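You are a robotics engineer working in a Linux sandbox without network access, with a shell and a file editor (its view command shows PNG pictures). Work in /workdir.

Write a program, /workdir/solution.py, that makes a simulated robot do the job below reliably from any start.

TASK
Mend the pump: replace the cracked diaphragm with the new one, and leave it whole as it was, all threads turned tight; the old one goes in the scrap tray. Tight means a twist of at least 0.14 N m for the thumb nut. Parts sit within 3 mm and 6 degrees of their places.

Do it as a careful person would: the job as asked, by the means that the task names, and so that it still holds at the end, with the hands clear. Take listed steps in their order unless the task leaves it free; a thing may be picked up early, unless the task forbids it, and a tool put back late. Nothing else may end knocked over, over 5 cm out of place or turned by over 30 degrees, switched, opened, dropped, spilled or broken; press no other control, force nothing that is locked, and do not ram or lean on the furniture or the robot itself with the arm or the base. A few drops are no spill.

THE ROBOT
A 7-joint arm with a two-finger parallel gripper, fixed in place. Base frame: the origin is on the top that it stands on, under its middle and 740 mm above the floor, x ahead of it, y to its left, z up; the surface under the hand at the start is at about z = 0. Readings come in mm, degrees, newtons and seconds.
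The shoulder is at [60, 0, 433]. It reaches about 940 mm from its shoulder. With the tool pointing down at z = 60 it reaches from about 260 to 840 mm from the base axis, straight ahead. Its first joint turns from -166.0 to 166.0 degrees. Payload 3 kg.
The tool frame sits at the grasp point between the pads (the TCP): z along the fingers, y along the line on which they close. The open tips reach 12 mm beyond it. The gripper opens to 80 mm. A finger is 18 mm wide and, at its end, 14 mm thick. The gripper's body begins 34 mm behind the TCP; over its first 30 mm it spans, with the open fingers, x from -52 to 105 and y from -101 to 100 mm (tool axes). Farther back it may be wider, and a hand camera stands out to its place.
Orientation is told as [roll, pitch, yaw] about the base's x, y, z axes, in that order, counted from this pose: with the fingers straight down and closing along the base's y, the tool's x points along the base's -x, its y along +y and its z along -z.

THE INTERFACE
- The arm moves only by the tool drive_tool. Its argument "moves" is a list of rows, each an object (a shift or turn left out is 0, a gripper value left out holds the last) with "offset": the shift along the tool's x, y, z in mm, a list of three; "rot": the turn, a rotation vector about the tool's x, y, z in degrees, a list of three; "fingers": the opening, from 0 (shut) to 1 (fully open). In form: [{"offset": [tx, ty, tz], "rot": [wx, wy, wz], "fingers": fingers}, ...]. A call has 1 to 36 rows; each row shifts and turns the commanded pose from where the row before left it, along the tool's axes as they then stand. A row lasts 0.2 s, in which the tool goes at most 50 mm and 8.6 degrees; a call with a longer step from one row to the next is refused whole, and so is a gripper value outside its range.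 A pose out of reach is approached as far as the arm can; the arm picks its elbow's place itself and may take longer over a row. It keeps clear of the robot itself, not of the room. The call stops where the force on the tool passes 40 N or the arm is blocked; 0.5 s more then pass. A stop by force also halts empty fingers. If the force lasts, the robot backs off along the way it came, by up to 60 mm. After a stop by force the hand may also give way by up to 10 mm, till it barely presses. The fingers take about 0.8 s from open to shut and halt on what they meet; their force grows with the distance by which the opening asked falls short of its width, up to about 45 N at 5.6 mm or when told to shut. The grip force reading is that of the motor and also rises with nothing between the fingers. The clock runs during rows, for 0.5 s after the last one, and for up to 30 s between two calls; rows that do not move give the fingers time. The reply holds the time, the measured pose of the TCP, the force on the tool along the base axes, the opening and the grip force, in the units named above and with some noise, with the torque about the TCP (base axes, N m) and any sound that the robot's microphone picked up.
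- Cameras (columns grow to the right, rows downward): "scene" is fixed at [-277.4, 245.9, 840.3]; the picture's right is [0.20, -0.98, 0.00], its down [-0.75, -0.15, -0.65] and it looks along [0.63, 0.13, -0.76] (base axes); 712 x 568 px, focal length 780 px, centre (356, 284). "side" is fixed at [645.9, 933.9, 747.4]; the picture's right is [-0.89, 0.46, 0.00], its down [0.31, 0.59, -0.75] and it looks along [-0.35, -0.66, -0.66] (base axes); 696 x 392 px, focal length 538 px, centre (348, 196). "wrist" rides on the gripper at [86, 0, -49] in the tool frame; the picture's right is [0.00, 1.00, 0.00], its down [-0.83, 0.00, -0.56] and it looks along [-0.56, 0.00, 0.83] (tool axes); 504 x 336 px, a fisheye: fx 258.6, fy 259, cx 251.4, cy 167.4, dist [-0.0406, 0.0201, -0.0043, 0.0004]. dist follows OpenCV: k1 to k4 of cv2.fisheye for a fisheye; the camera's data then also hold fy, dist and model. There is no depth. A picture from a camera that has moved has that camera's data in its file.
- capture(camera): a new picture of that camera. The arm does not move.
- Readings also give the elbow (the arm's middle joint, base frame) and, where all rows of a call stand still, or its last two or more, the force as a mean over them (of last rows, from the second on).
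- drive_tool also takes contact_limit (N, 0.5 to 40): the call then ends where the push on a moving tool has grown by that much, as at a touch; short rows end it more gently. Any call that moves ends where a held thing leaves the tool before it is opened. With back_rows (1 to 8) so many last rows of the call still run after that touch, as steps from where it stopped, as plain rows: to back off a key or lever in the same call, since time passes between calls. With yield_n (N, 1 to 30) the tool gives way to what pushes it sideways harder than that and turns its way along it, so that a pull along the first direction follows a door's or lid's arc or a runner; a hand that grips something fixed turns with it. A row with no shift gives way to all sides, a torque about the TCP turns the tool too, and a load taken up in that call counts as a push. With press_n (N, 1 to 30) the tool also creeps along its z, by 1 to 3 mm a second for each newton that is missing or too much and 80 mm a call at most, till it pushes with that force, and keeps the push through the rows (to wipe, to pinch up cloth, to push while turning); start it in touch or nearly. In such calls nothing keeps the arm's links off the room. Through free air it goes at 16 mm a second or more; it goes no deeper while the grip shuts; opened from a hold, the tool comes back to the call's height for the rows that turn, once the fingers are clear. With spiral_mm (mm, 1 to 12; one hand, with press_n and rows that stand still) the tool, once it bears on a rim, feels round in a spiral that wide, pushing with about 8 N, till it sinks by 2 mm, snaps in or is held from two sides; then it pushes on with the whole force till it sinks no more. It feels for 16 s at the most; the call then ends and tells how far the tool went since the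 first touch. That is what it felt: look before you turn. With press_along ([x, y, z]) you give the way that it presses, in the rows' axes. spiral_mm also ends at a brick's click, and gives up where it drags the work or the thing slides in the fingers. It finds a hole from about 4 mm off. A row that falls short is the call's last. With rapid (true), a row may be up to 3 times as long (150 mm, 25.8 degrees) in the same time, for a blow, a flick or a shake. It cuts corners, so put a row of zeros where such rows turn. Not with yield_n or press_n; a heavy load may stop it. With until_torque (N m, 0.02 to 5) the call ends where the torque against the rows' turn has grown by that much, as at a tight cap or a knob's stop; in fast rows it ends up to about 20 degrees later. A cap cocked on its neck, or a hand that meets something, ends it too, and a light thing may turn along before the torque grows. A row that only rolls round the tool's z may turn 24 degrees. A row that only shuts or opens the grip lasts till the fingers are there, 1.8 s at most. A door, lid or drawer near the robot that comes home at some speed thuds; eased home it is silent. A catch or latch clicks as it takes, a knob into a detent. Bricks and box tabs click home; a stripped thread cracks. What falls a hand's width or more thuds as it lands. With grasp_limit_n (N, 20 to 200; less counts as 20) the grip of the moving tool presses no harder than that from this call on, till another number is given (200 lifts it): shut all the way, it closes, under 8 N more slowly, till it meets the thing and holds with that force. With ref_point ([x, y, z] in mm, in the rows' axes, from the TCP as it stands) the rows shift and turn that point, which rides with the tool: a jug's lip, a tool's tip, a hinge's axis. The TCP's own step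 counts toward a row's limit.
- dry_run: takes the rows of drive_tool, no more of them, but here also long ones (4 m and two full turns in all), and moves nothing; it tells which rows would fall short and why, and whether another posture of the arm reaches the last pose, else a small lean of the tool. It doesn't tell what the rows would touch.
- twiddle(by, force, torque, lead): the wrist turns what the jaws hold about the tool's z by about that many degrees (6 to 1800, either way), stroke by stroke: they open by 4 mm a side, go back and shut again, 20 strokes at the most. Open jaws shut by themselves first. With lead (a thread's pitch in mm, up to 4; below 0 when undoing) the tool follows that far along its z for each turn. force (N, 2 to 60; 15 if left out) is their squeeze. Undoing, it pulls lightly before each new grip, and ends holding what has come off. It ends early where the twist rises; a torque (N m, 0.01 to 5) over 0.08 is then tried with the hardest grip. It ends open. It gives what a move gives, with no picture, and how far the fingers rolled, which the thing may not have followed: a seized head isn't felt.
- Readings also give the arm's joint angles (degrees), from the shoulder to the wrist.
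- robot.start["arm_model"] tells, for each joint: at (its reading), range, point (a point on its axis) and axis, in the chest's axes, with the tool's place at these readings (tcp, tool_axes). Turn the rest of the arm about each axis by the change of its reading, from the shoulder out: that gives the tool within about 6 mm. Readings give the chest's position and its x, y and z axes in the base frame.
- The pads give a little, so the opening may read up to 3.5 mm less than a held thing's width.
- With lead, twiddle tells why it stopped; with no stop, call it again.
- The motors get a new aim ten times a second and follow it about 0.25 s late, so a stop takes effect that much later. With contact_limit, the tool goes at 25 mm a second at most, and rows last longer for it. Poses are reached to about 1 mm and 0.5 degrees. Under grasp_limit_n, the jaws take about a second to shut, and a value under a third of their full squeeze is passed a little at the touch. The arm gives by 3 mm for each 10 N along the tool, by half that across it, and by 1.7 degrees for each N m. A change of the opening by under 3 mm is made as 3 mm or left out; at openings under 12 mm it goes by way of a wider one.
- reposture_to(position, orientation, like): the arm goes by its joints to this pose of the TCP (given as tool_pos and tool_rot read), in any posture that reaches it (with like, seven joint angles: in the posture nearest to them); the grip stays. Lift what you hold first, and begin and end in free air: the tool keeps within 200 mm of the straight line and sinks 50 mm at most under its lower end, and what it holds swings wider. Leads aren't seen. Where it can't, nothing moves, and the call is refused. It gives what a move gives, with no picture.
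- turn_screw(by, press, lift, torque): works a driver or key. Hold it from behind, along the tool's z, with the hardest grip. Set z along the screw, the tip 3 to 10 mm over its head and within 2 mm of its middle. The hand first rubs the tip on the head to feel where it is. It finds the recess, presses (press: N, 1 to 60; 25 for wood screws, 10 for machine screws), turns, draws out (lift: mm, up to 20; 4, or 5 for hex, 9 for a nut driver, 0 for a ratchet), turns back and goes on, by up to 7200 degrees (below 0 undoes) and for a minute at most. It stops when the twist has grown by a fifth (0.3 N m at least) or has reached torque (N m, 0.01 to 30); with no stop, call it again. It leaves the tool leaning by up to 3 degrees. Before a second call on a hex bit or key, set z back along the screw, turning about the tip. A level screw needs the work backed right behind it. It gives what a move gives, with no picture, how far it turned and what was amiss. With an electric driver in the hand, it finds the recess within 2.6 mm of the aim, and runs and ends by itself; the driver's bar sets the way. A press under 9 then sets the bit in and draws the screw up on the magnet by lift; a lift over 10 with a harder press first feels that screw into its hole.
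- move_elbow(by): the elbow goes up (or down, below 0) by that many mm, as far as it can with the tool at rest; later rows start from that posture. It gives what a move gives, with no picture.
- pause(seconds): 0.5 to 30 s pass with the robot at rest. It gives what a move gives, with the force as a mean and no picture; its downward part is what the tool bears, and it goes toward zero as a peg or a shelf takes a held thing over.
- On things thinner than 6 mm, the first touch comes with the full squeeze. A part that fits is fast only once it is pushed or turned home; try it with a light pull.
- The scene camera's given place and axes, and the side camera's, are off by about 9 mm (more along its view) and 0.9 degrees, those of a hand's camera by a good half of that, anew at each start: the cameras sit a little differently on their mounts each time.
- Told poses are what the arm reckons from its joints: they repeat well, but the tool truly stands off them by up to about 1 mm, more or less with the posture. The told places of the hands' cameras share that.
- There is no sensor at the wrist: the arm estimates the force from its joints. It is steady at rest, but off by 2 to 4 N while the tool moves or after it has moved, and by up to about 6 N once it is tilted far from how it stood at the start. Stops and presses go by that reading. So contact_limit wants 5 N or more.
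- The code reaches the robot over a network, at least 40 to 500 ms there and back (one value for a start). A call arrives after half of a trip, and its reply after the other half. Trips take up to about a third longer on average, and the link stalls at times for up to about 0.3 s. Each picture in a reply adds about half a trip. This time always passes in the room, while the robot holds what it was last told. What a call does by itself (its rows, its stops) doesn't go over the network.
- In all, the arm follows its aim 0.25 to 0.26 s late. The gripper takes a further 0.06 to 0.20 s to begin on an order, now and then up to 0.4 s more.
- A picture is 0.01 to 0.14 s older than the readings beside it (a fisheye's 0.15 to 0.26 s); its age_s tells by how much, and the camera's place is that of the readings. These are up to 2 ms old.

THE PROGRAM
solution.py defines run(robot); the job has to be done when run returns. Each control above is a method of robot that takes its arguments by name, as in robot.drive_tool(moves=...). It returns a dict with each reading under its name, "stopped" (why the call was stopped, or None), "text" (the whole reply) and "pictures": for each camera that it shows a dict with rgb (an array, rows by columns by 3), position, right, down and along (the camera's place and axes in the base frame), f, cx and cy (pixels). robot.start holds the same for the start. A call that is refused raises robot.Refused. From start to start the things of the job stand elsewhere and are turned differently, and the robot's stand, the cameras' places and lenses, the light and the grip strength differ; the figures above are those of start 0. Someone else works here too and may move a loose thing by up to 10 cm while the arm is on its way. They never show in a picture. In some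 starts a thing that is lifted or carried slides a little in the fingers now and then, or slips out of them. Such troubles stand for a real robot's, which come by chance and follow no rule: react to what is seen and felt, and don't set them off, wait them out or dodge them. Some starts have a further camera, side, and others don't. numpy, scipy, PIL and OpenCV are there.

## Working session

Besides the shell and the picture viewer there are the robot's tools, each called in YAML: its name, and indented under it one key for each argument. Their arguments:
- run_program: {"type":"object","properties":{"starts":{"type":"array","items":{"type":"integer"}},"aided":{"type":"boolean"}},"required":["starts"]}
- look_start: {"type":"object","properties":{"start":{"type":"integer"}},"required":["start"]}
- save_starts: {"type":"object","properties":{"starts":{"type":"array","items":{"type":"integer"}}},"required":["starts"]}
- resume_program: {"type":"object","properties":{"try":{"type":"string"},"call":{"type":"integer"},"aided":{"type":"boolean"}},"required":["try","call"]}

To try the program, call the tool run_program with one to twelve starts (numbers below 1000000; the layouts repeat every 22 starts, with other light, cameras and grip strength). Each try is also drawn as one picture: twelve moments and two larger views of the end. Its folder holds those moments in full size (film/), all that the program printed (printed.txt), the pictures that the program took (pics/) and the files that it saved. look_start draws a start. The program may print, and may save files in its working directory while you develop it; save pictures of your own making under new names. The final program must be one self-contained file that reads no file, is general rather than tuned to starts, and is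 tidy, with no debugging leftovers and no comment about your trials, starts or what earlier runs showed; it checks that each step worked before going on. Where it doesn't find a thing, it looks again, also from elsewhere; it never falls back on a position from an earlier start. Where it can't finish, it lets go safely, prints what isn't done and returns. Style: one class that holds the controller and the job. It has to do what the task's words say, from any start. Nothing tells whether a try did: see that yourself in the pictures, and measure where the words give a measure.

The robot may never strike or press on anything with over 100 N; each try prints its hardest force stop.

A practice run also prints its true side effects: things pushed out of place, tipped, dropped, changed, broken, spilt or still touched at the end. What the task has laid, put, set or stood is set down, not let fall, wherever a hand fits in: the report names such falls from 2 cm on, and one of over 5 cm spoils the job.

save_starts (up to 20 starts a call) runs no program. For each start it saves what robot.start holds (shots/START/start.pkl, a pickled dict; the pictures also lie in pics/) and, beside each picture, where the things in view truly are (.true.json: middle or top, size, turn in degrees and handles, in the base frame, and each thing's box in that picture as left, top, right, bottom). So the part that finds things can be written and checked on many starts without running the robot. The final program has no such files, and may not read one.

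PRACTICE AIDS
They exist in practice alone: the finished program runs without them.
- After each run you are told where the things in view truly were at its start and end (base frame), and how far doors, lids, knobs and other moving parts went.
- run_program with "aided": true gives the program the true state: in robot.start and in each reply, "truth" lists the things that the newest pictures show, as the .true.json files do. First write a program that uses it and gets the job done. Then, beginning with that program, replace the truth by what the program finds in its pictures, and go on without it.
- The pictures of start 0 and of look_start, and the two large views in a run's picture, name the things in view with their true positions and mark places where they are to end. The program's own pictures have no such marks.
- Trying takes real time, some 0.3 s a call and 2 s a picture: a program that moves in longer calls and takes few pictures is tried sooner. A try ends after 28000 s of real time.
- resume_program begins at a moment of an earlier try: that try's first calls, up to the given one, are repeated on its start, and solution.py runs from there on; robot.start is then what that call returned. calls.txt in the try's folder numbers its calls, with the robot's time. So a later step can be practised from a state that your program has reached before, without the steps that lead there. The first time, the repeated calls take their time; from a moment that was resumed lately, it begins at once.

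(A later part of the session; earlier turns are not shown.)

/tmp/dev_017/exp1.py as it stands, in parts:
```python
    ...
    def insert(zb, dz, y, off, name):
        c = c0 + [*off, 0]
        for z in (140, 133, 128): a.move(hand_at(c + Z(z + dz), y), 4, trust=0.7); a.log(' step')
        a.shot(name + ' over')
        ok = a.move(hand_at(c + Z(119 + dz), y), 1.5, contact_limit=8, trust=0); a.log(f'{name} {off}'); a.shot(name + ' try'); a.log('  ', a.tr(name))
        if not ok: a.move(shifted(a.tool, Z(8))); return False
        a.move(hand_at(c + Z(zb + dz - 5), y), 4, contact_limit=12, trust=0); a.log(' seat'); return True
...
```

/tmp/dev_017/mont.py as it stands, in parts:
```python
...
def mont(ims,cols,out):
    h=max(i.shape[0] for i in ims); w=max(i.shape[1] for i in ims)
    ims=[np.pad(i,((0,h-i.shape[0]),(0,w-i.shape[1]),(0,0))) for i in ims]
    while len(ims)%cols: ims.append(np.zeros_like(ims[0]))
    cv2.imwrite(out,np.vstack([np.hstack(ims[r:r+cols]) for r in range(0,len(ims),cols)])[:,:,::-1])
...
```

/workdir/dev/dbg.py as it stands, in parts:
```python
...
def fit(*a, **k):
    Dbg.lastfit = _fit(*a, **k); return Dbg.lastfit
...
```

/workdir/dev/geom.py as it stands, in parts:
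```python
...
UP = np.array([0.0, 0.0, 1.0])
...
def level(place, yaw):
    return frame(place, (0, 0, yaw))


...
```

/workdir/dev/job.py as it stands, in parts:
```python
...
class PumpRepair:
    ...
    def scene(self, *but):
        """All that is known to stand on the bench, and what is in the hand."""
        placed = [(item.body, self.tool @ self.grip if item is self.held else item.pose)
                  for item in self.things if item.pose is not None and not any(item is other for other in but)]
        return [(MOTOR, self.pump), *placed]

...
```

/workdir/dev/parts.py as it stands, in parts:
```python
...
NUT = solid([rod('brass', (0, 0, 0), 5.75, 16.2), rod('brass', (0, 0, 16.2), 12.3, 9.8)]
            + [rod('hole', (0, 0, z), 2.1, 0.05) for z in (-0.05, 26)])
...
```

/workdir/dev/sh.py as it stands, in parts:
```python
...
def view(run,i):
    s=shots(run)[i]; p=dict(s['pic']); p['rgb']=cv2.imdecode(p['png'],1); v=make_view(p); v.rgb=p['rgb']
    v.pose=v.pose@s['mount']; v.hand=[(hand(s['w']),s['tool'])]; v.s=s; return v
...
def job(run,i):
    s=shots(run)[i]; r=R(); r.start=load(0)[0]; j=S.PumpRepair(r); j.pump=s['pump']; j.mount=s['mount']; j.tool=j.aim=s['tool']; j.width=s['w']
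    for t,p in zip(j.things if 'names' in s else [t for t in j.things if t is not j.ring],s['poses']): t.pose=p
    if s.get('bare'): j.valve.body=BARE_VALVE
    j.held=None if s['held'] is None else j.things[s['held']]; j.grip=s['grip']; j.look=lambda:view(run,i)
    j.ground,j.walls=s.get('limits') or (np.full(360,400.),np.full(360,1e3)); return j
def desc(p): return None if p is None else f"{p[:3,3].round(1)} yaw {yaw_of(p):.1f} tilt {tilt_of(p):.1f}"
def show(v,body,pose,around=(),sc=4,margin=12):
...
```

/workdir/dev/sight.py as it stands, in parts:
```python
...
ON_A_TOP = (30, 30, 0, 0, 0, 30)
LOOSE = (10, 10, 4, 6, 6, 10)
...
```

run_program:
  starts: [12,15,17,40,19,21,25,27,28,31,32]
  aided: true

```text
start 12: the program ran to its end; ended at 834 s after 427 calls; force stops 0; side effects: none; picture: runs/026_start12/film.png
truly, at the start (base frame, mm): new diaphragm middle [486.0, 484.0, 6.0], turned -9.0 degrees; valve plate middle [406.0, 371.0, 100.0], turned -135.0 degrees; pump head middle [406.0, 371.0, 121.0], turned -135.0 degrees; thumb nut middle [428.0, 350.0, 131.0], turned -135.0 degrees; thumb nut middle [410.0, 417.0, 131.0], turned -135.0 degrees; thumb nut middle [361.0, 368.0, 131.0], turned -135.0 degrees; cracked diaphragm middle [406.0, 371.0, 86.0], turned -135.0 degrees; scrap top [223.0, 131.0, 4.0], turned -132.0 degrees
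truly, at the end (base frame, mm): new diaphragm middle [391.0, 375.0, 86.0], turned 105.0 degrees; valve plate middle [407.0, 372.0, 100.0], turned -135.0 degrees; pump head middle [406.0, 372.0, 120.0], turned -135.0 degrees; thumb nut middle [428.0, 350.0, 130.0], turned 41.0 degrees; thumb nut middle [410.0, 417.0, 130.0], turned -168.0 degrees; thumb nut middle [361.0, 368.0, 130.0], turned 61.0 degrees; cracked diaphragm middle [246.0, 138.0, 10.0], turned 158.0 degrees; scrap top [223.0, 131.0, 4.0], turned -132.0 degrees; leaflet middle [641.0, 293.0, 133.0], turned -151.0 degrees; scrap tray middle [223.0, 131.0, 14.0], turned -132.0 degrees
The pump is mended.

start 15: the program ran to its end; ended at 802 s after 419 calls; force stops 0; side effects: none; picture: runs/026_start15/film.png
truly, at the start (base frame, mm): new diaphragm middle [663.0, 486.0, 6.0], turned 79.0 degrees; valve plate middle [477.0, 301.0, 100.0], turned -135.0 degrees; seal ring middle [470.0, 307.0, 107.0], turned -135.0 degrees; pump head middle [477.0, 301.0, 121.0], turned -135.0 degrees; thumb nut middle [499.0, 279.0, 131.0], turned -135.0 degrees; thumb nut middle [481.0, 346.0, 131.0], turned -135.0 degrees; thumb nut middle [432.0, 297.0, 131.0], turned -135.0 degrees; cracked diaphragm middle [477.0, 301.0, 86.0], turned -135.0 degrees; scrap top [293.0, 60.0, 4.0], turned -132.0 degrees; leaflet middle [697.0, 115.0, 133.0], turned -124.0 degrees; filter carton middle [382.0, -318.0, 45.0], turned -139.0 degrees; scrap tray middle [293.0, 60.0, 14.0], turned -132.0 degrees
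truly, at the end (base frame, mm): new diaphragm middle [462.0, 304.0, 86.0], turned 105.0 degrees; valve plate middle [478.0, 301.0, 100.0], turned -134.0 degrees; seal ring middle [471.0, 308.0, 106.0], turned -133.0 degrees; pump head middle [477.0, 301.0, 120.0], turned -135.0 degrees; thumb nut middle [499.0, 279.0, 130.0], turned 41.0 degrees; thumb nut middle [481.0, 346.0, 130.0], turned -171.0 degrees; thumb nut middle [432.0, 297.0, 130.0], turned 124.0 degrees; cracked diaphragm middle [316.0, 67.0, 10.0], turned 151.0 degrees; scrap top [293.0, 60.0, 4.0], turned -132.0 degrees; leaflet middle [697.0, 115.0, 133.0], turned -124.0 degrees; scrap tray middle [293.0, 60.0, 14.0], turned -132.0 degrees
The pump is mended.

start 17: the program ran to its end; ended at 792 s after 412 calls; force stops 0; side effects: none; picture: runs/026_start17/film.png
truly, at the start (base frame, mm): new diaphragm middle [454.0, 484.0, 6.0], turned 134.0 degrees; valve plate middle [406.0, 371.0, 100.0], turned -135.0 degrees; seal ring middle [400.0, 378.0, 107.0], turned -135.0 degrees; pump head middle [406.0, 371.0, 121.0], turned -135.0 degrees; thumb nut middle [428.0, 350.0, 131.0], turned -135.0 degrees; thumb nut middle [410.0, 417.0, 131.0], turned -135.0 degrees; thumb nut middle [361.0, 368.0, 131.0], turned -135.0 degrees; cracked diaphragm middle [406.0, 371.0, 86.0], turned -135.0 degrees; scrap top [223.0, 131.0, 4.0], turned -132.0 degrees
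truly, at the end (base frame, mm): new diaphragm middle [407.0, 371.0, 86.0], turned -135.0 degrees; valve plate middle [407.0, 372.0, 100.0], turned -135.0 degrees; seal ring middle [401.0, 379.0, 106.0], turned -135.0 degrees; pump head middle [406.0, 371.0, 120.0], turned -135.0 degrees; thumb nut middle [428.0, 350.0, 130.0], turned 42.0 degrees; thumb nut middle [410.0, 417.0, 130.0], turned 136.0 degrees; thumb nut middle [361.0, 368.0, 130.0], turned 119.0 degrees; cracked diaphragm middle [232.0, 125.0, 10.0], turned -126.0 degrees; scrap top [223.0, 131.0, 4.0], turned -132.0 degrees; leaflet middle [612.0, 201.0, 133.0], turned -126.0 degrees; scrap tray middle [223.0, 131.0, 14.0], turned -132.0 degrees
The pump is mended.

start 40: the program ran to its end; ended at 795 s after 389 calls; force stops 0; side effects: none; picture: runs/026_start40/film.png
truly, at the start (base frame, mm): new diaphragm middle [362.0, 259.0, 6.0], turned 116.0 degrees; valve plate middle [230.0, 336.0, 100.0], turned 45.0 degrees; pump head middle [230.0, 336.0, 121.0], turned 45.0 degrees; thumb nut middle [209.0, 357.0, 131.0], turned 45.0 degrees; thumb nut middle [226.0, 290.0, 131.0], turned 45.0 degrees; thumb nut middle [275.0, 339.0, 131.0], turned 45.0 degrees; cracked diaphragm middle [230.0, 336.0, 86.0], turned 45.0 degrees; scrap top [414.0, 576.0, 4.0], turned 48.0 degrees
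truly, at the end (base frame, mm): new diaphragm middle [234.0, 319.0, 86.0], turned 165.0 degrees; valve plate middle [230.0, 336.0, 100.0], turned 45.0 degrees; seal ring middle [238.0, 329.0, 106.0], turned 45.0 degrees; pump head middle [230.0, 335.0, 120.0], turned 45.0 degrees; thumb nut middle [209.0, 357.0, 130.0], turned -131.0 degrees; thumb nut middle [226.0, 290.0, 130.0], turned -27.0 degrees; thumb nut middle [275.0, 339.0, 130.0], turned -52.0 degrees; cracked diaphragm middle [403.0, 578.0, 10.0], turned 74.0 degrees; scrap top [414.0, 576.0, 4.0], turned 48.0 degrees; leaflet middle [62.0, 575.0, 133.0], turned 54.0 degrees; scrap tray middle [414.0, 576.0, 14.0], turned 48.0 degrees
The pump is mended.

start 19: the program ran to its end; ended at 816 s after 405 calls; force stops 0; side effects: none; picture: runs/026_start19/film.png
truly, at the start (base frame, mm): new diaphragm middle [301.0, 222.0, 6.0], turned 71.0 degrees; valve plate middle [350.0, 125.0, 100.0], turned 0.0 degrees; seal ring middle [350.0, 115.0, 107.0], turned 0.0 degrees; pump head middle [350.0, 125.0, 121.0], turned 0.0 degrees; thumb nut middle [350.0, 155.0, 131.0], turned 0.0 degrees; thumb nut middle [315.0, 95.0, 131.0], turned 0.0 degrees; thumb nut middle [385.0, 95.0, 131.0], turned 0.0 degrees; cracked diaphragm middle [350.0, 125.0, 86.0], turned 0.0 degrees; scrap top [650.0, 165.0, 4.0], turned 3.0 degrees; leaflet middle [340.0, 441.0, 133.0], turned 5.0 degrees
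truly, at the end (base frame, mm): new diaphragm middle [349.0, 125.0, 86.0], turned 0.0 degrees; valve plate middle [350.0, 125.0, 100.0], turned 0.0 degrees; seal ring middle [350.0, 115.0, 106.0], turned 0.0 degrees; pump head middle [349.0, 124.0, 120.0], turned 0.0 degrees; thumb nut middle [350.0, 155.0, 130.0], turned 177.0 degrees; thumb nut middle [315.0, 95.0, 130.0], turned -69.0 degrees; thumb nut middle [385.0, 95.0, 130.0], turned 29.0 degrees; cracked diaphragm middle [644.0, 175.0, 10.0], turned 35.0 degrees; scrap top [650.0, 165.0, 4.0], turned 3.0 degrees; leaflet middle [340.0, 441.0, 133.0], turned 5.0 degrees; scrap tray middle [650.0, 165.0, 14.0], turned 3.0 degrees
The pump is mended.

start 21: the program ran to its end; ended at 864 s after 433 calls; force stops 0; side effects: none; picture: runs/026_start21/film.png
truly, at the start (base frame, mm): new diaphragm middle [313.0, 432.0, 6.0], turned -94.0 degrees; valve plate middle [230.0, 336.0, 100.0], turned 45.0 degrees; seal ring middle [237.0, 329.0, 107.0], turned 45.0 degrees; pump head middle [230.0, 336.0, 121.0], turned 45.0 degrees; thumb nut middle [209.0, 357.0, 131.0], turned 45.0 degrees; thumb nut middle [226.0, 290.0, 131.0], turned 45.0 degrees; thumb nut middle [275.0, 339.0, 131.0], turned 45.0 degrees; cracked diaphragm middle [230.0, 336.0, 86.0], turned 45.0 degrees; scrap top [414.0, 576.0, 4.0], turned 48.0 degrees
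truly, at the end (base frame, mm): new diaphragm middle [234.0, 320.0, 86.0], turned 165.0 degrees; valve plate middle [230.0, 337.0, 100.0], turned 45.0 degrees; seal ring middle [237.0, 330.0, 106.0], turned 45.0 degrees; pump head middle [229.0, 335.0, 120.0], turned 45.0 degrees; thumb nut middle [209.0, 357.0, 130.0], turned -123.0 degrees; thumb nut middle [226.0, 290.0, 130.0], turned -15.0 degrees; thumb nut middle [275.0, 339.0, 130.0], turned -54.0 degrees; cracked diaphragm middle [403.0, 579.0, 10.0], turned 73.0 degrees; scrap top [414.0, 576.0, 4.0], turned 48.0 degrees; leaflet middle [85.0, 644.0, 133.0], turned 41.0 degrees; scrap tray middle [414.0, 576.0, 14.0], turned 48.0 degrees
The pump is mended.

start 25: the program ran to its end; ended at 897 s after 500 calls; force stops 0; side effects: none; picture: runs/026_start25/film.png
truly, at the start (base frame, mm): new diaphragm middle [366.0, 209.0, 6.0], turned 28.0 degrees; valve plate middle [477.0, 301.0, 100.0], turned -135.0 degrees; pump head middle [477.0, 301.0, 121.0], turned -135.0 degrees; thumb nut middle [499.0, 279.0, 131.0], turned -135.0 degrees; thumb nut middle [481.0, 346.0, 131.0], turned -135.0 degrees; thumb nut middle [432.0, 297.0, 131.0], turned -135.0 degrees; cracked diaphragm middle [477.0, 301.0, 86.0], turned -135.0 degrees; scrap top [293.0, 60.0, 4.0], turned -132.0 degrees
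truly, at the end (base frame, mm): new diaphragm middle [462.0, 305.0, 86.0], turned 105.0 degrees; valve plate middle [477.0, 300.0, 100.0], turned -135.0 degrees; pump head middle [476.0, 301.0, 120.0], turned -135.0 degrees; thumb nut middle [499.0, 279.0, 130.0], turned 71.0 degrees; thumb nut middle [481.0, 346.0, 130.0], turned -173.0 degrees; thumb nut middle [432.0, 297.0, 130.0], turned -128.0 degrees; cracked diaphragm middle [315.0, 65.0, 10.0], turned 152.0 degrees; scrap top [293.0, 60.0, 4.0], turned -132.0 degrees; leaflet middle [704.0, 138.0, 133.0], turned -143.0 degrees; scrap tray middle [293.0, 60.0, 14.0], turned -132.0 degrees
The pump is mended.

start 27: the program ran to its end; ended at 846 s after 420 calls; force stops 0; side effects: none; picture: runs/026_start27/film.png
truly, at the start (base frame, mm): new diaphragm middle [264.0, 51.0, 6.0], turned 179.0 degrees; valve plate middle [500.0, 25.0, 100.0], turned 0.0 degrees; seal ring middle [500.0, 15.0, 107.0], turned 0.0 degrees; pump head middle [500.0, 25.0, 121.0], turned 0.0 degrees; thumb nut middle [500.0, 55.0, 131.0], turned 0.0 degrees; thumb nut middle [465.0, -5.0, 131.0], turned 0.0 degrees; thumb nut middle [535.0, -5.0, 131.0], turned 0.0 degrees; cracked diaphragm middle [500.0, 25.0, 86.0], turned 0.0 degrees; scrap top [800.0, 65.0, 4.0], turned 3.0 degrees; leaflet middle [458.0, 295.0, 133.0], turned -9.0 degrees
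truly, at the end (base frame, mm): new diaphragm middle [492.0, 10.0, 86.0], turned 120.0 degrees; valve plate middle [501.0, 24.0, 100.0], turned 0.0 degrees; seal ring middle [501.0, 15.0, 106.0], turned 0.0 degrees; pump head middle [500.0, 24.0, 120.0], turned 0.0 degrees; thumb nut middle [500.0, 55.0, 130.0], turned 176.0 degrees; thumb nut middle [465.0, -5.0, 130.0], turned -100.0 degrees; thumb nut middle [535.0, -5.0, 130.0], turned -119.0 degrees; cracked diaphragm middle [797.0, 74.0, 10.0], turned 20.0 degrees; scrap top [800.0, 65.0, 4.0], turned 3.0 degrees; leaflet middle [458.0, 295.0, 133.0], turned -9.0 degrees; scrap tray middle [800.0, 65.0, 14.0], turned 3.0 degrees
The pump is mended.

start 28: the program ran to its end; ended at 891 s after 398 calls; force stops 0; side effects: none; picture: runs/026_start28/film.png
truly, at the start (base frame, mm): new diaphragm middle [436.0, 197.0, 6.0], turned -125.0 degrees; valve plate middle [350.0, 125.0, 100.0], turned 0.0 degrees; seal ring middle [350.0, 115.0, 107.0], turned 0.0 degrees; pump head middle [350.0, 125.0, 121.0], turned 0.0 degrees; thumb nut middle [350.0, 155.0, 131.0], turned 0.0 degrees; thumb nut middle [315.0, 95.0, 131.0], turned 0.0 degrees; thumb nut middle [385.0, 95.0, 131.0], turned 0.0 degrees; cracked diaphragm middle [350.0, 125.0, 86.0], turned 0.0 degrees; scrap top [650.0, 165.0, 4.0], turned 3.0 degrees; scrap tray middle [650.0, 165.0, 14.0], turned 3.0 degrees
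truly, at the end (base frame, mm): new diaphragm middle [359.0, 109.0, 86.0], turned -120.0 degrees; valve plate middle [351.0, 125.0, 100.0], turned 0.0 degrees; seal ring middle [351.0, 115.0, 106.0], turned 0.0 degrees; pump head middle [350.0, 124.0, 120.0], turned 0.0 degrees; thumb nut middle [350.0, 155.0, 130.0], turned 153.0 degrees; thumb nut middle [315.0, 95.0, 130.0], turned -60.0 degrees; thumb nut middle [385.0, 95.0, 130.0], turned 16.0 degrees; cracked diaphragm middle [644.0, 173.0, 10.0], turned 30.0 degrees; scrap top [650.0, 165.0, 4.0], turned 3.0 degrees; leaflet middle [363.0, 445.0, 133.0], turned 4.0 degrees; scrap tray middle [650.0, 165.0, 14.0], turned 3.0 degrees
The pump is mended.

start 31: the program ran to its end; ended at 791 s after 391 calls; force stops 0; side effects: none; picture: runs/026_start31/film.png
truly, at the start (base frame, mm): new diaphragm middle [263.0, -61.0, 6.0], turned -20.0 degrees; valve plate middle [500.0, 25.0, 100.0], turned 0.0 degrees; seal ring middle [500.0, 15.0, 107.0], turned 0.0 degrees; pump head middle [500.0, 25.0, 121.0], turned 0.0 degrees; thumb nut middle [500.0, 55.0, 131.0], turned 0.0 degrees; thumb nut middle [465.0, -5.0, 131.0], turned 0.0 degrees; thumb nut middle [535.0, -5.0, 131.0], turned 0.0 degrees; cracked diaphragm middle [500.0, 25.0, 86.0], turned 0.0 degrees; scrap top [800.0, 65.0, 4.0], turned 3.0 degrees
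truly, at the end (base frame, mm): new diaphragm middle [500.0, 24.0, 86.0], turned 0.0 degrees; valve plate middle [500.0, 25.0, 100.0], turned 0.0 degrees; pump head middle [499.0, 24.0, 120.0], turned 0.0 degrees; thumb nut middle [500.0, 55.0, 130.0], turned 180.0 degrees; thumb nut middle [465.0, -5.0, 130.0], turned -65.0 degrees; thumb nut middle [535.0, -5.0, 130.0], turned -120.0 degrees; cracked diaphragm middle [797.0, 74.0, 10.0], turned 20.0 degrees; scrap top [800.0, 65.0, 4.0], turned 3.0 degrees; leaflet middle [551.0, 316.0, 133.0], turned 4.0 degrees; scrap tray middle [800.0, 65.0, 14.0], turned 3.0 degrees
The pump is mended.

start 32: the program ran to its end; ended at 773 s after 387 calls; force stops 0; side effects: none; picture: runs/026_start32/film.png
truly, at the start (base frame, mm): new diaphragm middle [603.0, 481.0, 6.0], turned -31.0 degrees; valve plate middle [477.0, 301.0, 100.0], turned -135.0 degrees; pump head middle [477.0, 301.0, 121.0], turned -135.0 degrees; thumb nut middle [499.0, 279.0, 131.0], turned -135.0 degrees; thumb nut middle [481.0, 346.0, 131.0], turned -135.0 degrees; thumb nut middle [432.0, 297.0, 131.0], turned -135.0 degrees; cracked diaphragm middle [477.0, 301.0, 86.0], turned -135.0 degrees; scrap top [293.0, 60.0, 4.0], turned -132.0 degrees; leaflet middle [558.0, 59.0, 133.0], turned -137.0 degrees
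truly, at the end (base frame, mm): new diaphragm middle [474.0, 316.0, 86.0], turned -15.0 degrees; valve plate middle [477.0, 301.0, 100.0], turned -135.0 degrees; pump head middle [477.0, 300.0, 120.0], turned -135.0 degrees; thumb nut middle [499.0, 279.0, 130.0], turned 39.0 degrees; thumb nut middle [481.0, 346.0, 130.0], turned -131.0 degrees; thumb nut middle [432.0, 297.0, 130.0], turned 144.0 degrees; cracked diaphragm middle [295.0, 51.0, 10.0], turned -180.0 degrees; scrap top [293.0, 60.0, 4.0], turned -132.0 degrees; leaflet middle [558.0, 59.0, 133.0], turned -137.0 degrees; scrap tray middle [293.0, 60.0, 14.0], turned -132.0 degrees
The pump is mended.
```

```bash
cd /workdir && cp -r dev /tmp/dev_026 && cat dev/odd.py && python3 dev/odd.py 026 | cut -c1-170 | head -120
```

```text
"""irregular events of runs: odd.py PREFIX"""
import sys,glob,re,collections
for r in sorted(glob.glob(f'/workdir/runs/{sys.argv[1]}*')):
    L=open(r+'/log.txt').read().splitlines(); c=collections.Counter(l.split()[1] for l in L if len(l.split())>1)
    dry=open(r+'/calls.txt').read().count('dry_run')
    print('==',r.split('/')[-1],'picks',c['pick'],'parks',c['park'],'unwind',c['unwind'],'recog',c['recognise='],'dry',dry,'|',open(r+'/printed.txt').read().strip()[:70])
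    for l in L:
        if re.search(r'SHORT|dropped|CLUMSY|SOUND|(pick|grip|down|nut|tighten)= False|at_home.*False|blocked|passed|Error|File',l) or (' ! ' in l and not re.search('F changed|torque g|held thing',l)): print('  ',re.sub(' +',' ',l)[:120])
== 026_start12 picks 10 parks 6 unwind 1 recog 6 dry 30 | The pump is mended.
   504 start_nut= False 
== 026_start15 picks 10 parks 6 unwind 1 recog 6 dry 23 | The pump is mended.
== 026_start17 picks 10 parks 5 unwind 1 recog 8 dry 25 | The pump is mended.
   358 pick= False w55.8
== 026_start19 picks 10 parks 6 unwind 2 recog 8 dry 17 | The pump is mended.
   88 SOUND thud
   89 dropped= True 
   371 ! [282.1, 216.1, 216.9] 93 w 69.8 q -104 -88 SHORT
   581 ! [315.3, 95.1, 149.8] -163 w 23.8 q 163 -208 SHORT
   642 ! [320.3, 97.9, 160.7] -163 w 34.0 q 121 -200 SHORT
== 026_start21 picks 11 parks 6 unwind 1 recog 9 dry 23 | The pump is mended.
   325 ! [-48.2, 308.1, 190.3] -116 w 65.8 q 84 -82 SHORT
   326 ! [-48.2, 308.1, 190.3] -116 w 65.8 q 84 -82 SHORT
   327 ! [-48.2, 308.1, 190.3] -116 w 65.8 q 84 -82 SHORT
   656 pick= False w24.2
   689 start_nut= False 
== 026_start25 picks 14 parks 8 unwind 2 recog 16 dry 29 | The pump is mended.
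   484 start_nut= False 
   494 ! [554.3, 476.9, 77.6] 102 w 36.8 q 4 -42 SHORT
   496 ! [554.1, 477.7, 78.2] 101 w 36.8 q 1 -42 SHORT
   504 ! [554.6, 478.3, 80.2] 101 w 36.8 q -7 -44 SHORT
   504 pick= False w24.1
   534 start_nut= False 
   566 start_nut= False 
   578 pick= False w23.5
== 026_start27 picks 10 parks 6 unwind 0 recog 6 dry 22 | The pump is mended.
== 026_start28 picks 9 parks 5 unwind 2 recog 6 dry 15 | The pump is mended.
   412 ! [350.4, 114.9, 297.2] 90 w 65.5 q -135 -96 SHORT
   631 ! [314.1, 94.1, 151.3] -162 w 24.1 q 163 -208 SHORT
   658 ! [316.1, 95.8, 147.0] -167 w 33.9 q 163 -208 SHORT
   660 ! [320.2, 97.7, 160.5] -167 w 33.9 q 124 -198 SHORT
   703 ! [320.6, 97.0, 161.5] -164 w 33.6 q 118 -201 SHORT
== 026_start31 picks 9 parks 5 unwind 1 recog 6 dry 15 | The pump is mended.
== 026_start32 picks 9 parks 5 unwind 1 recog 6 dry 15 | The pump is mended.
== 026_start40 picks 9 parks 5 unwind 0 recog 6 dry 15 | The pump is mended.
```

```bash
cd /workdir && echo S12; awk '$1>=470 && $1<=560' runs/026_start12/log.txt | cut -c1-150; echo S17; awk '$1>=335 && $1<=385' runs/026_start17/log.txt | cut -c1-150;  echo S21; awk '$1>=300 && $1<=345' runs/026_start21/log.txt | cut -c1-150; awk '$1>=630 && $1<=730' runs/026_start21/log.txt | cut -c1-150; echo S25; awk '$1>=450 && $1<=625' runs/026_start25/log.txt | cut -c1-150
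```

```text
S12
470  locate= pump #58 (399.0,378.6,108.7 y-135.2 t0.0)
474  at_home= pump (398.9,378.1,109.0 y-135.1 t0.0) #59#60 True 0.82(398.4,378.4,109.1 y-135.2 t0.9)
474 screw_on thumb 90
476  locate= thumb #61 (242.4,318.9,0.0 y-254.3 t0.0)
476  pick thumb #61
476   best_grip= thumb (242.4,318.9,26.0 y-255.0 t0.0v) 37 
486  start_nut 90
490   measure_grip= True #63 (-4.6,-0.0,26.6 y-0.7 t1.1v) w24.0
490   park
490    measure_grip= True #64 (-4.6,-0.2,27.1 y-0.7 t1.3v) w24.0
495    set_down (482.3,517.9,27.1 y-264.0 t1.3v) 0
497     measure_grip= True #66 (-4.6,0.4,27.5 y-0.7 t0.2v) w24.0
500     ! [481.9, 517.9, 27.0] 96 w 24.0 q 19 -27 row 7: F changed by 
504  start_nut= False 
505  locate= thumb #67 (480.7,519.8,0.0 y-263.3 t0.0)
505  pick thumb #67
505   best_grip= thumb (480.7,519.8,26.0 y90.0 t0.0v) 36 
514  start_nut 90
519   measure_grip= True #69 (-1.4,-0.3,25.5 y-6.8 t1.0v) w24.0
524   ! [427.5, 349.5, 148.1] -139 w 23.7 q 46 -141 row 7: F changed by 
529   pull_test= True F -5.7 z 148.5
S17
341  locate= cracked #35 (223.3,130.8,4.0 y-125.9 t0.0)
342  locate= scrap #36 (222.7,131.1,0.0 y48.0 t0.0)
342 bring new  
347  locate= new #37 (462.1,491.1,0.0 y14.0 t0.0)
347  pick new #37
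347   best_grip= new (462.1,491.1,14.2 y-256.0 t0.0v) 70 
349   unwind
358  pick= False w55.8
364  recognise= #39#40 new 0.84(454.0,547.2,0.0 y11.0 t0.0) 
369  recognise= #41#42 new 0.85(453.4,547.3,0.0 y11.2 t0.0) 
369  locate= new #41#42 (453.4,547.3,0.0 y11.2 t0.0)
369  pick new #41#42
369   best_grip= new (453.4,547.3,14.2 y41.2 t0.0v) 70 
380  thread_on
380   measure_grip= True #44 (0.4,1.0,12.9 y29.7 t1.2v) w55.4
384   measure_grip= True #45 (-0.9,0.4,13.5 y29.6 t1.2v) w55.4
S21
305  park
305   measure_grip= True #26 (0.4,-0.0,13.5 y30.1 t0.4v) w55.7
311   set_down (-48.5,308.5,13.5 y-115.7 t0.4v) 0
313    measure_grip= True #28 (0.7,0.7,13.5 y29.9 t0.6v) w55.7
317    ! [-48.9, 308.2, 14.5] -116 w 55.7 q 4 -39 row 6: F changed by 
324  locate= valve #29 (-48.0,308.6,0.0 y-145.8 t0.0)
324 bring cracked  
325  ! [-48.2, 308.1, 190.3] -116 w 65.8 q 84 -82 SHORT
326  ! [-48.2, 308.1, 190.3] -116 w 65.8 q 84 -82 SHORT
326  unwind
327   ! [-48.2, 308.1, 190.3] -116 w 65.8 q 84 -82 SHORT
334  locate= cracked #30 (236.5,328.5,80.0 y44.8 t0.0)
334  pick cracked #30
334   best_grip= cracked (236.5,328.5,94.2 y74.8 t0.0v) 70 
647 screw_on thumb 330
650  locate= thumb #67 (403.4,329.7,0.0 y88.6 t0.0)
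650  pick thumb #67
650   best_grip= thumb (403.4,329.7,26.0 y90.0 t0.0v) 37 
656  pick= False w24.2
660  recognise= #69#70 thumb 0.95(415.3,388.6,5.3 y-171.8 t68.0) 
664  recognise= #71#72 thumb 0.90(415.4,388.5,5.3 y-172.0 t68.0) 
664  locate= thumb #71#72 (415.4,388.5,5.3 y-265.4 t68.0)
664  pick thumb #71#72
664   best_grip= thumb (412.4,409.8,17.8 y-262.0 t24.0v) 36 
676  start_nut 330
676   park
676    measure_grip= True #74 (14.7,0.1,19.3 y7.0 t135.8) w23.8
679    set_down (392.6,389.3,25.5 y-265.9 t28.2v) 0
681     measure_grip= True #76 (15.0,0.2,18.7 y5.9 t134.3) w23.8
685     ! [393.7, 389.5, 26.1] 94 w 23.8 q 25 -49 row 7: F changed by 
689  start_nut= False 
693  recognise= #77#78 thumb 1.00(394.4,386.0,-0.0 y-266.5 t0.0) 
693  locate= thumb #77#78 (394.4,386.0,-0.0 y84.5 t0.0)
693  pick thumb #77#78
693   best_grip= thumb (394.4,386.0,26.0 y90.0 t0.0v) 36 
705  start_nut 330
710   measure_grip= True #80 (0.9,0.3,24.5 y5.4 t0.3v) w24.0
715   ! [275.3, 338.0, 148.3] -125 w 23.8 q 51 -134 row 7: F changed by 
720   pull_test= True F -10.3 z 148.0
S25
452  locate= pump #61 (469.7,307.7,109.2 y-135.1 t0.0)
455  at_home= pump (469.7,307.4,109.0 y-135.1 t0.0) #62#63 True 0.74(468.6,307.8,108.8 y-134.9 t1.4)
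455 screw_on thumb 90
457  locate= thumb #64 (563.4,445.2,0.0 y21.3 t0.0)
457  pick thumb #64
457   best_grip= thumb (563.4,445.2,26.0 y90.0 t0.0v) 36 
466  start_nut 90
471   measure_grip= True #66 (0.7,0.3,22.4 y62.5 t2.8v) w24.1
471   park
471    measure_grip= True #67 (-0.8,0.1,23.5 y62.4 t0.9v) w24.1
476    set_down (562.7,444.6,23.5 y86.5 t0.9v) 0
477     measure_grip= True #69 (-1.7,-0.0,25.7 y62.4 t0.7v) w23.8
481     ! [563.1, 444.5, 24.5] 87 w 23.8 q 15 -31 row 7: F changed by 
484  start_nut= False 
487  recognise= #70#71 thumb 0.83(564.1,436.3,39.1 y-182.1 t21.4v) 
487  locate= thumb #70#71 (564.1,436.3,39.1 y-29.2 t21.4v)
487  pick thumb #70#71
487   best_grip= thumb (561.9,447.3,26.8 y-258.6 t135.0) 36 
494   ! [554.3, 476.9, 77.6] 102 w 36.8 q 4 -42 SHORT
496   ! [554.1, 477.7, 78.2] 101 w 36.8 q 1 -42 SHORT
496   unwind
504   ! [554.6, 478.3, 80.2] 101 w 36.8 q -7 -44 SHORT
504  pick= False w24.1
509  recognise= #72#73 thumb 0.83(563.2,436.1,39.1 y-43.9 t21.4v) 
509  locate= thumb #72#73 (563.2,436.1,39.1 y-58.8 t21.4v)
509  pick thumb #72#73
509   best_grip= thumb (563.8,446.6,27.0 y86.7 t145.0) 36 
522  start_nut 90
522   park
522    measure_grip= True #75 (20.6,-0.1,-4.7 y-197.6 t64.0) w23.8
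526    set_down (563.7,465.7,17.2 y86.5 t24.0v) 0
527     measure_grip= True #77 (19.0,0.2,-4.2 y-197.9 t64.0) w23.7
531     ! [565.1, 465.5, 21.1] 86 w 23.7 q 13 -82 row 6: F changed by 
534  start_nut= False 
537  recognise= #78#79 thumb 0.84(564.9,482.6,12.3 y-3.5 t90.0) 
537  locate= thumb #78#79 (564.9,482.6,12.3 y-93.5 t90.0)
537  pick thumb #78#79
537   best_grip= thumb (563.4,459.6,16.9 y86.5 t24.0v) 37 
550  start_nut 90
550   park
550    measure_grip= True #81 (-22.2,-0.3,16.9 y-180.0 t115.8) w23.5
557    set_down (366.6,178.0,28.7 y-240.4 t124.0) 0
559     measure_grip= True #84 (-22.3,-0.2,17.4 y-180.0 t116.7) w23.5
562     ! [367.0, 178.6, 28.2] 120 w 23.5 q -31 -19 row 7: F changed by 
566  start_nut= False 
570  recognise= #85#86 thumb 0.85(362.8,174.2,39.5 y-6.4 t16.5v) 
570  locate= thumb #85#86 (362.8,174.2,39.5 y45.5 t16.5v)
570  pick thumb #85#86
570   best_grip= thumb (368.6,179.7,27.2 y-147.9 t24.0v) 37 
578  pick= False w23.5
582  recognise= #88#89 thumb 0.87(366.6,178.0,0.0 y10.2 t0.0) 
582  locate= thumb #88#89 (366.6,178.0,0.0 y45.2 t0.0)
582  pick thumb #88#89
582   best_grip= thumb (366.6,178.0,26.0 y75.0 t0.0v) 37 
592  start_nut 90
598   measure_grip= True #91 (-1.0,-0.4,24.3 y29.8 t1.1v) w24.2
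602   ! [498.3, 279.7, 148.2] -150 w 24.1 q -2 -178 row 7: F changed by 
607   pull_test= True F -11.9 z 147.9
```

```bash
cd /workdir && python3 - <<'E'
import sys; sys.path.insert(0,'dev')
from sh import *
R='026_start25'
ims=[]
for i in (64,65,66,67,69,70,71,85,86,88):
    v=view(R,i); s=v.s
    T=[t for t in s['truth'] if t['name']=='thumb nut']
    ref=(563,445) if i<80 else (366,178)
    if s['held'] is not None: ref=s['tool'][:2,3]
    t=min(T,key=lambda t:math.dist(t['centre'][:2],ref)); 
    pose=level(np.array(t['centre'])-13*UP,0)
    j=job(R,i); f=fit([v],NUT,pose,j.scene(j.nuts[0]),LOOSE if s['held'] is not None else ON_A_TOP,roam=8)
    print(i,t['centre'],t['tilt'],round(f.score,2),desc(f.pose), 'tool',desc(s['tool']))
    im=show(v,NUT,f.pose,j.scene(j.nuts[0]),sc=5); k=340/max(im.shape[:2]); im=cv2.resize(im,None,fx=k,fy=k); o=np.zeros((342,342,3),np.uint8); o[:im.shape[0],:im.shape[1]]=im; cv2.putText(o,str(i),(5,20),0,.7,(255,255,0),2); ims.append(o)
mont(ims,5,'v/m.png')
E
```

```text
64 [563.0, 446.0, 13.0] 0 0.9 [563.4 445.2   0. ] yaw 11.7 tilt 0.0 tool [562.5 445.2 189.7] yaw -218.2 tilt 179.8
65 [563.0, 446.0, 13.0] 0 0.98 [562.2 445.1   0. ] yaw 12.7 tilt 0.0 tool [563.5 445.4  70. ] yaw -269.9 tilt 179.8
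66 [498.0, 279.0, 155.0] 1 0.85 [498.3 279.5 144.4] yaw -11.4 tilt 2.6 tool [497.4 279.3 166.7] yaw -150.6 tilt 179.9
67 [498.0, 279.0, 155.0] 1 0.84 [498.2 279.4 144.3] yaw -17.6 tilt 2.3 tool [497.4 279.3 166.7] yaw -150.6 tilt 179.9
69 [563.0, 444.0, 44.0] 1 0.99 [562.2 444.3  31.3] yaw -3.6 tilt 0.3 tool [562.1 444.7  55.7] yaw 86.6 tilt 179.3
70 [564.0, 444.0, 13.0] 0 0.83 [562.9 443.    0. ] yaw -15.6 tilt 0.0 tool [563.  446.2 189.4] yaw 86.1 tilt 179.6
71 [564.0, 444.0, 13.0] 0 0.85 [563.1 443.3   0. ] yaw -9.8 tilt 0.0 tool [563.2 446.2 190.1] yaw -193.5 tilt 179.9
85 [367.0, 179.0, 13.0] 0 0.82 [366.7 177.9   0. ] yaw -14.6 tilt 0.0 tool [368.5 176.7 190.2] yaw -240.2 tilt 179.9
86 [367.0, 179.0, 13.0] 0 0.89 [366.7 178.4   0. ] yaw -16.9 tilt 0.0 tool [368.8 177.  189.7] yaw 39.6 tilt 179.8
88 [367.0, 179.0, 13.0] 0 0.83 [366.2 177.7   0. ] yaw 5.3 tilt 0.0 tool [362.9 173.5 190.5] yaw -149.0 tilt 179.6
```

View /workdir/v/m.png

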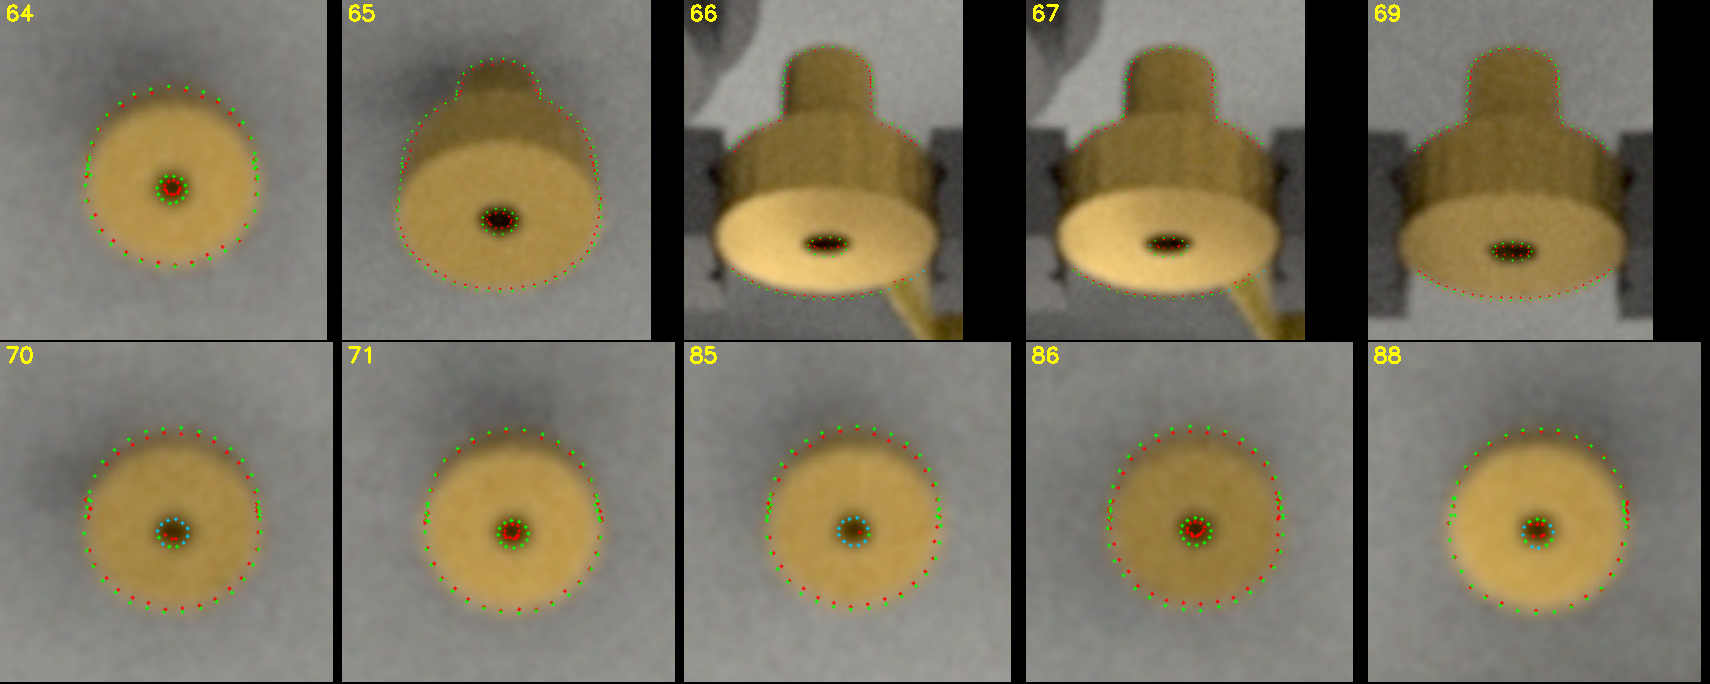

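```bash
cd /workdir && echo S19; awk '$1>=545 && $1<=680' runs/026_start19/log.txt | cut -c1-130; echo S28; awk '$1>=585 && $1<=892' runs/026_start28/log.txt | cut -c1-130
```

```text
S19
556 screw_on thumb 210
559  locate= thumb #69 (507.1,59.5,0.0 y52.5 t0.0)
559  pick thumb #69
559   best_grip= thumb (507.1,59.5,26.0 y60.0 t0.0v) 36 
571  start_nut 210
576   measure_grip= True #71 (0.6,-0.0,24.0 y7.2 t1.3v) w23.8
581   ! [315.3, 95.1, 149.8] -163 w 23.8 q 163 -208 SHORT
586   pull_test= True F -20.2 z 149.2
641 screw_on thumb 330
642  ! [320.3, 97.9, 160.7] -163 w 34.0 q 121 -200 SHORT
647  recognise= #72#73 thumb 0.85(506.8,172.6,0.0 y49.3 t0.0) 
647  locate= thumb #72#73 (506.8,172.6,0.0 y66.3 t0.0)
647  pick thumb #72#73
647   best_grip= thumb (506.8,172.6,26.0 y60.0 t0.0v) 36 
650   unwind
666  start_nut 330
670   measure_grip= True #75 (0.6,-0.1,24.8 y-6.6 t0.7v) w24.1
675   ! [384.0, 94.8, 148.4] -167 w 24.0 q 3 -175 row 7: F changed by 
680   pull_test= True F -19.7 z 148.0
S28
603 screw_on thumb 210
606  locate= thumb #64 (511.1,161.0,0.0 y62.2 t0.0)
606  pick thumb #64
606   best_grip= thumb (511.1,161.0,26.0 y60.0 t0.0v) 37 
619  start_nut 210
625   measure_grip= True #66 (1.3,-0.1,24.2 y-2.3 t1.9v) w24.1
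631   ! [314.1, 94.1, 151.3] -162 w 24.1 q 163 -208 SHORT
636   pull_test= True F -24.1 z 150.8
658  ! [316.1, 95.8, 147.0] -167 w 33.9 q 163 -208 SHORT
660  ! [320.2, 97.7, 160.5] -167 w 33.9 q 124 -198 SHORT
702 screw_on thumb 330
703  ! [320.6, 97.0, 161.5] -164 w 33.6 q 118 -201 SHORT
707  locate= thumb #67 (471.0,0.0,0.0 y44.4 t0.0)
707  pick thumb #67
707   best_grip= thumb (471.0,0.0,26.0 y45.0 t0.0v) 37 
720  start_nut 330
726   measure_grip= True #69 (1.1,0.1,25.6 y0.5 t0.6v) w24.1
732   ! [383.9, 95.0, 149.0] -167 w 24.1 q 44 -136 row 8: F changed by 
737   pull_test= True F -12.2 z 148.6
790 tighten 90
800  ! [350.5, 154.9, 147.0] 169 w 24.1 q 28 -108 row 4: the torque gr
819  ! [350.1, 155.0, 146.9] 38 w 23.4 q 7 0 row 16: the torque g
825  ! [350.3, 155.0, 147.0] -159 w 23.8 q 34 -135 row 2: the torque gr
827 tighten= True  
827 tighten 210
848  ! [316.6, 94.6, 149.9] 149 w 23.4 q 140 -176 row 5: the torque gr
854  ! [315.8, 95.2, 150.0] 178 w 23.8 q 154 -196 row 3: the torque gr
856 tighten= True  
856 tighten 330
871  ! [384.6, 95.0, 146.7] -69 w 23.8 q 116 31 row 22: the torque g
878  ! [385.1, 95.0, 147.0] 174 w 23.8 q 148 -193 row 3: the torque gr
879 tighten= True  
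888 at_home= thumb (350.6,155.0,118.0 y0.1 t0.0) #70#71 True 0.96(350.5,155.7,117.2 y-11.9 t0.6)
888 at_home= thumb (316.1,94.9,118.0 y0.1 t0.0) #70#71 True 0.90(316.2,94.1,117.4 y3.7 t2.6)
888 at_home= thumb (385.4,95.1,118.0 y0.1 t0.0) #70#71 True 0.84(385.1,95.4,117.9 y-1.6 t2.6)
888 withdraw
```

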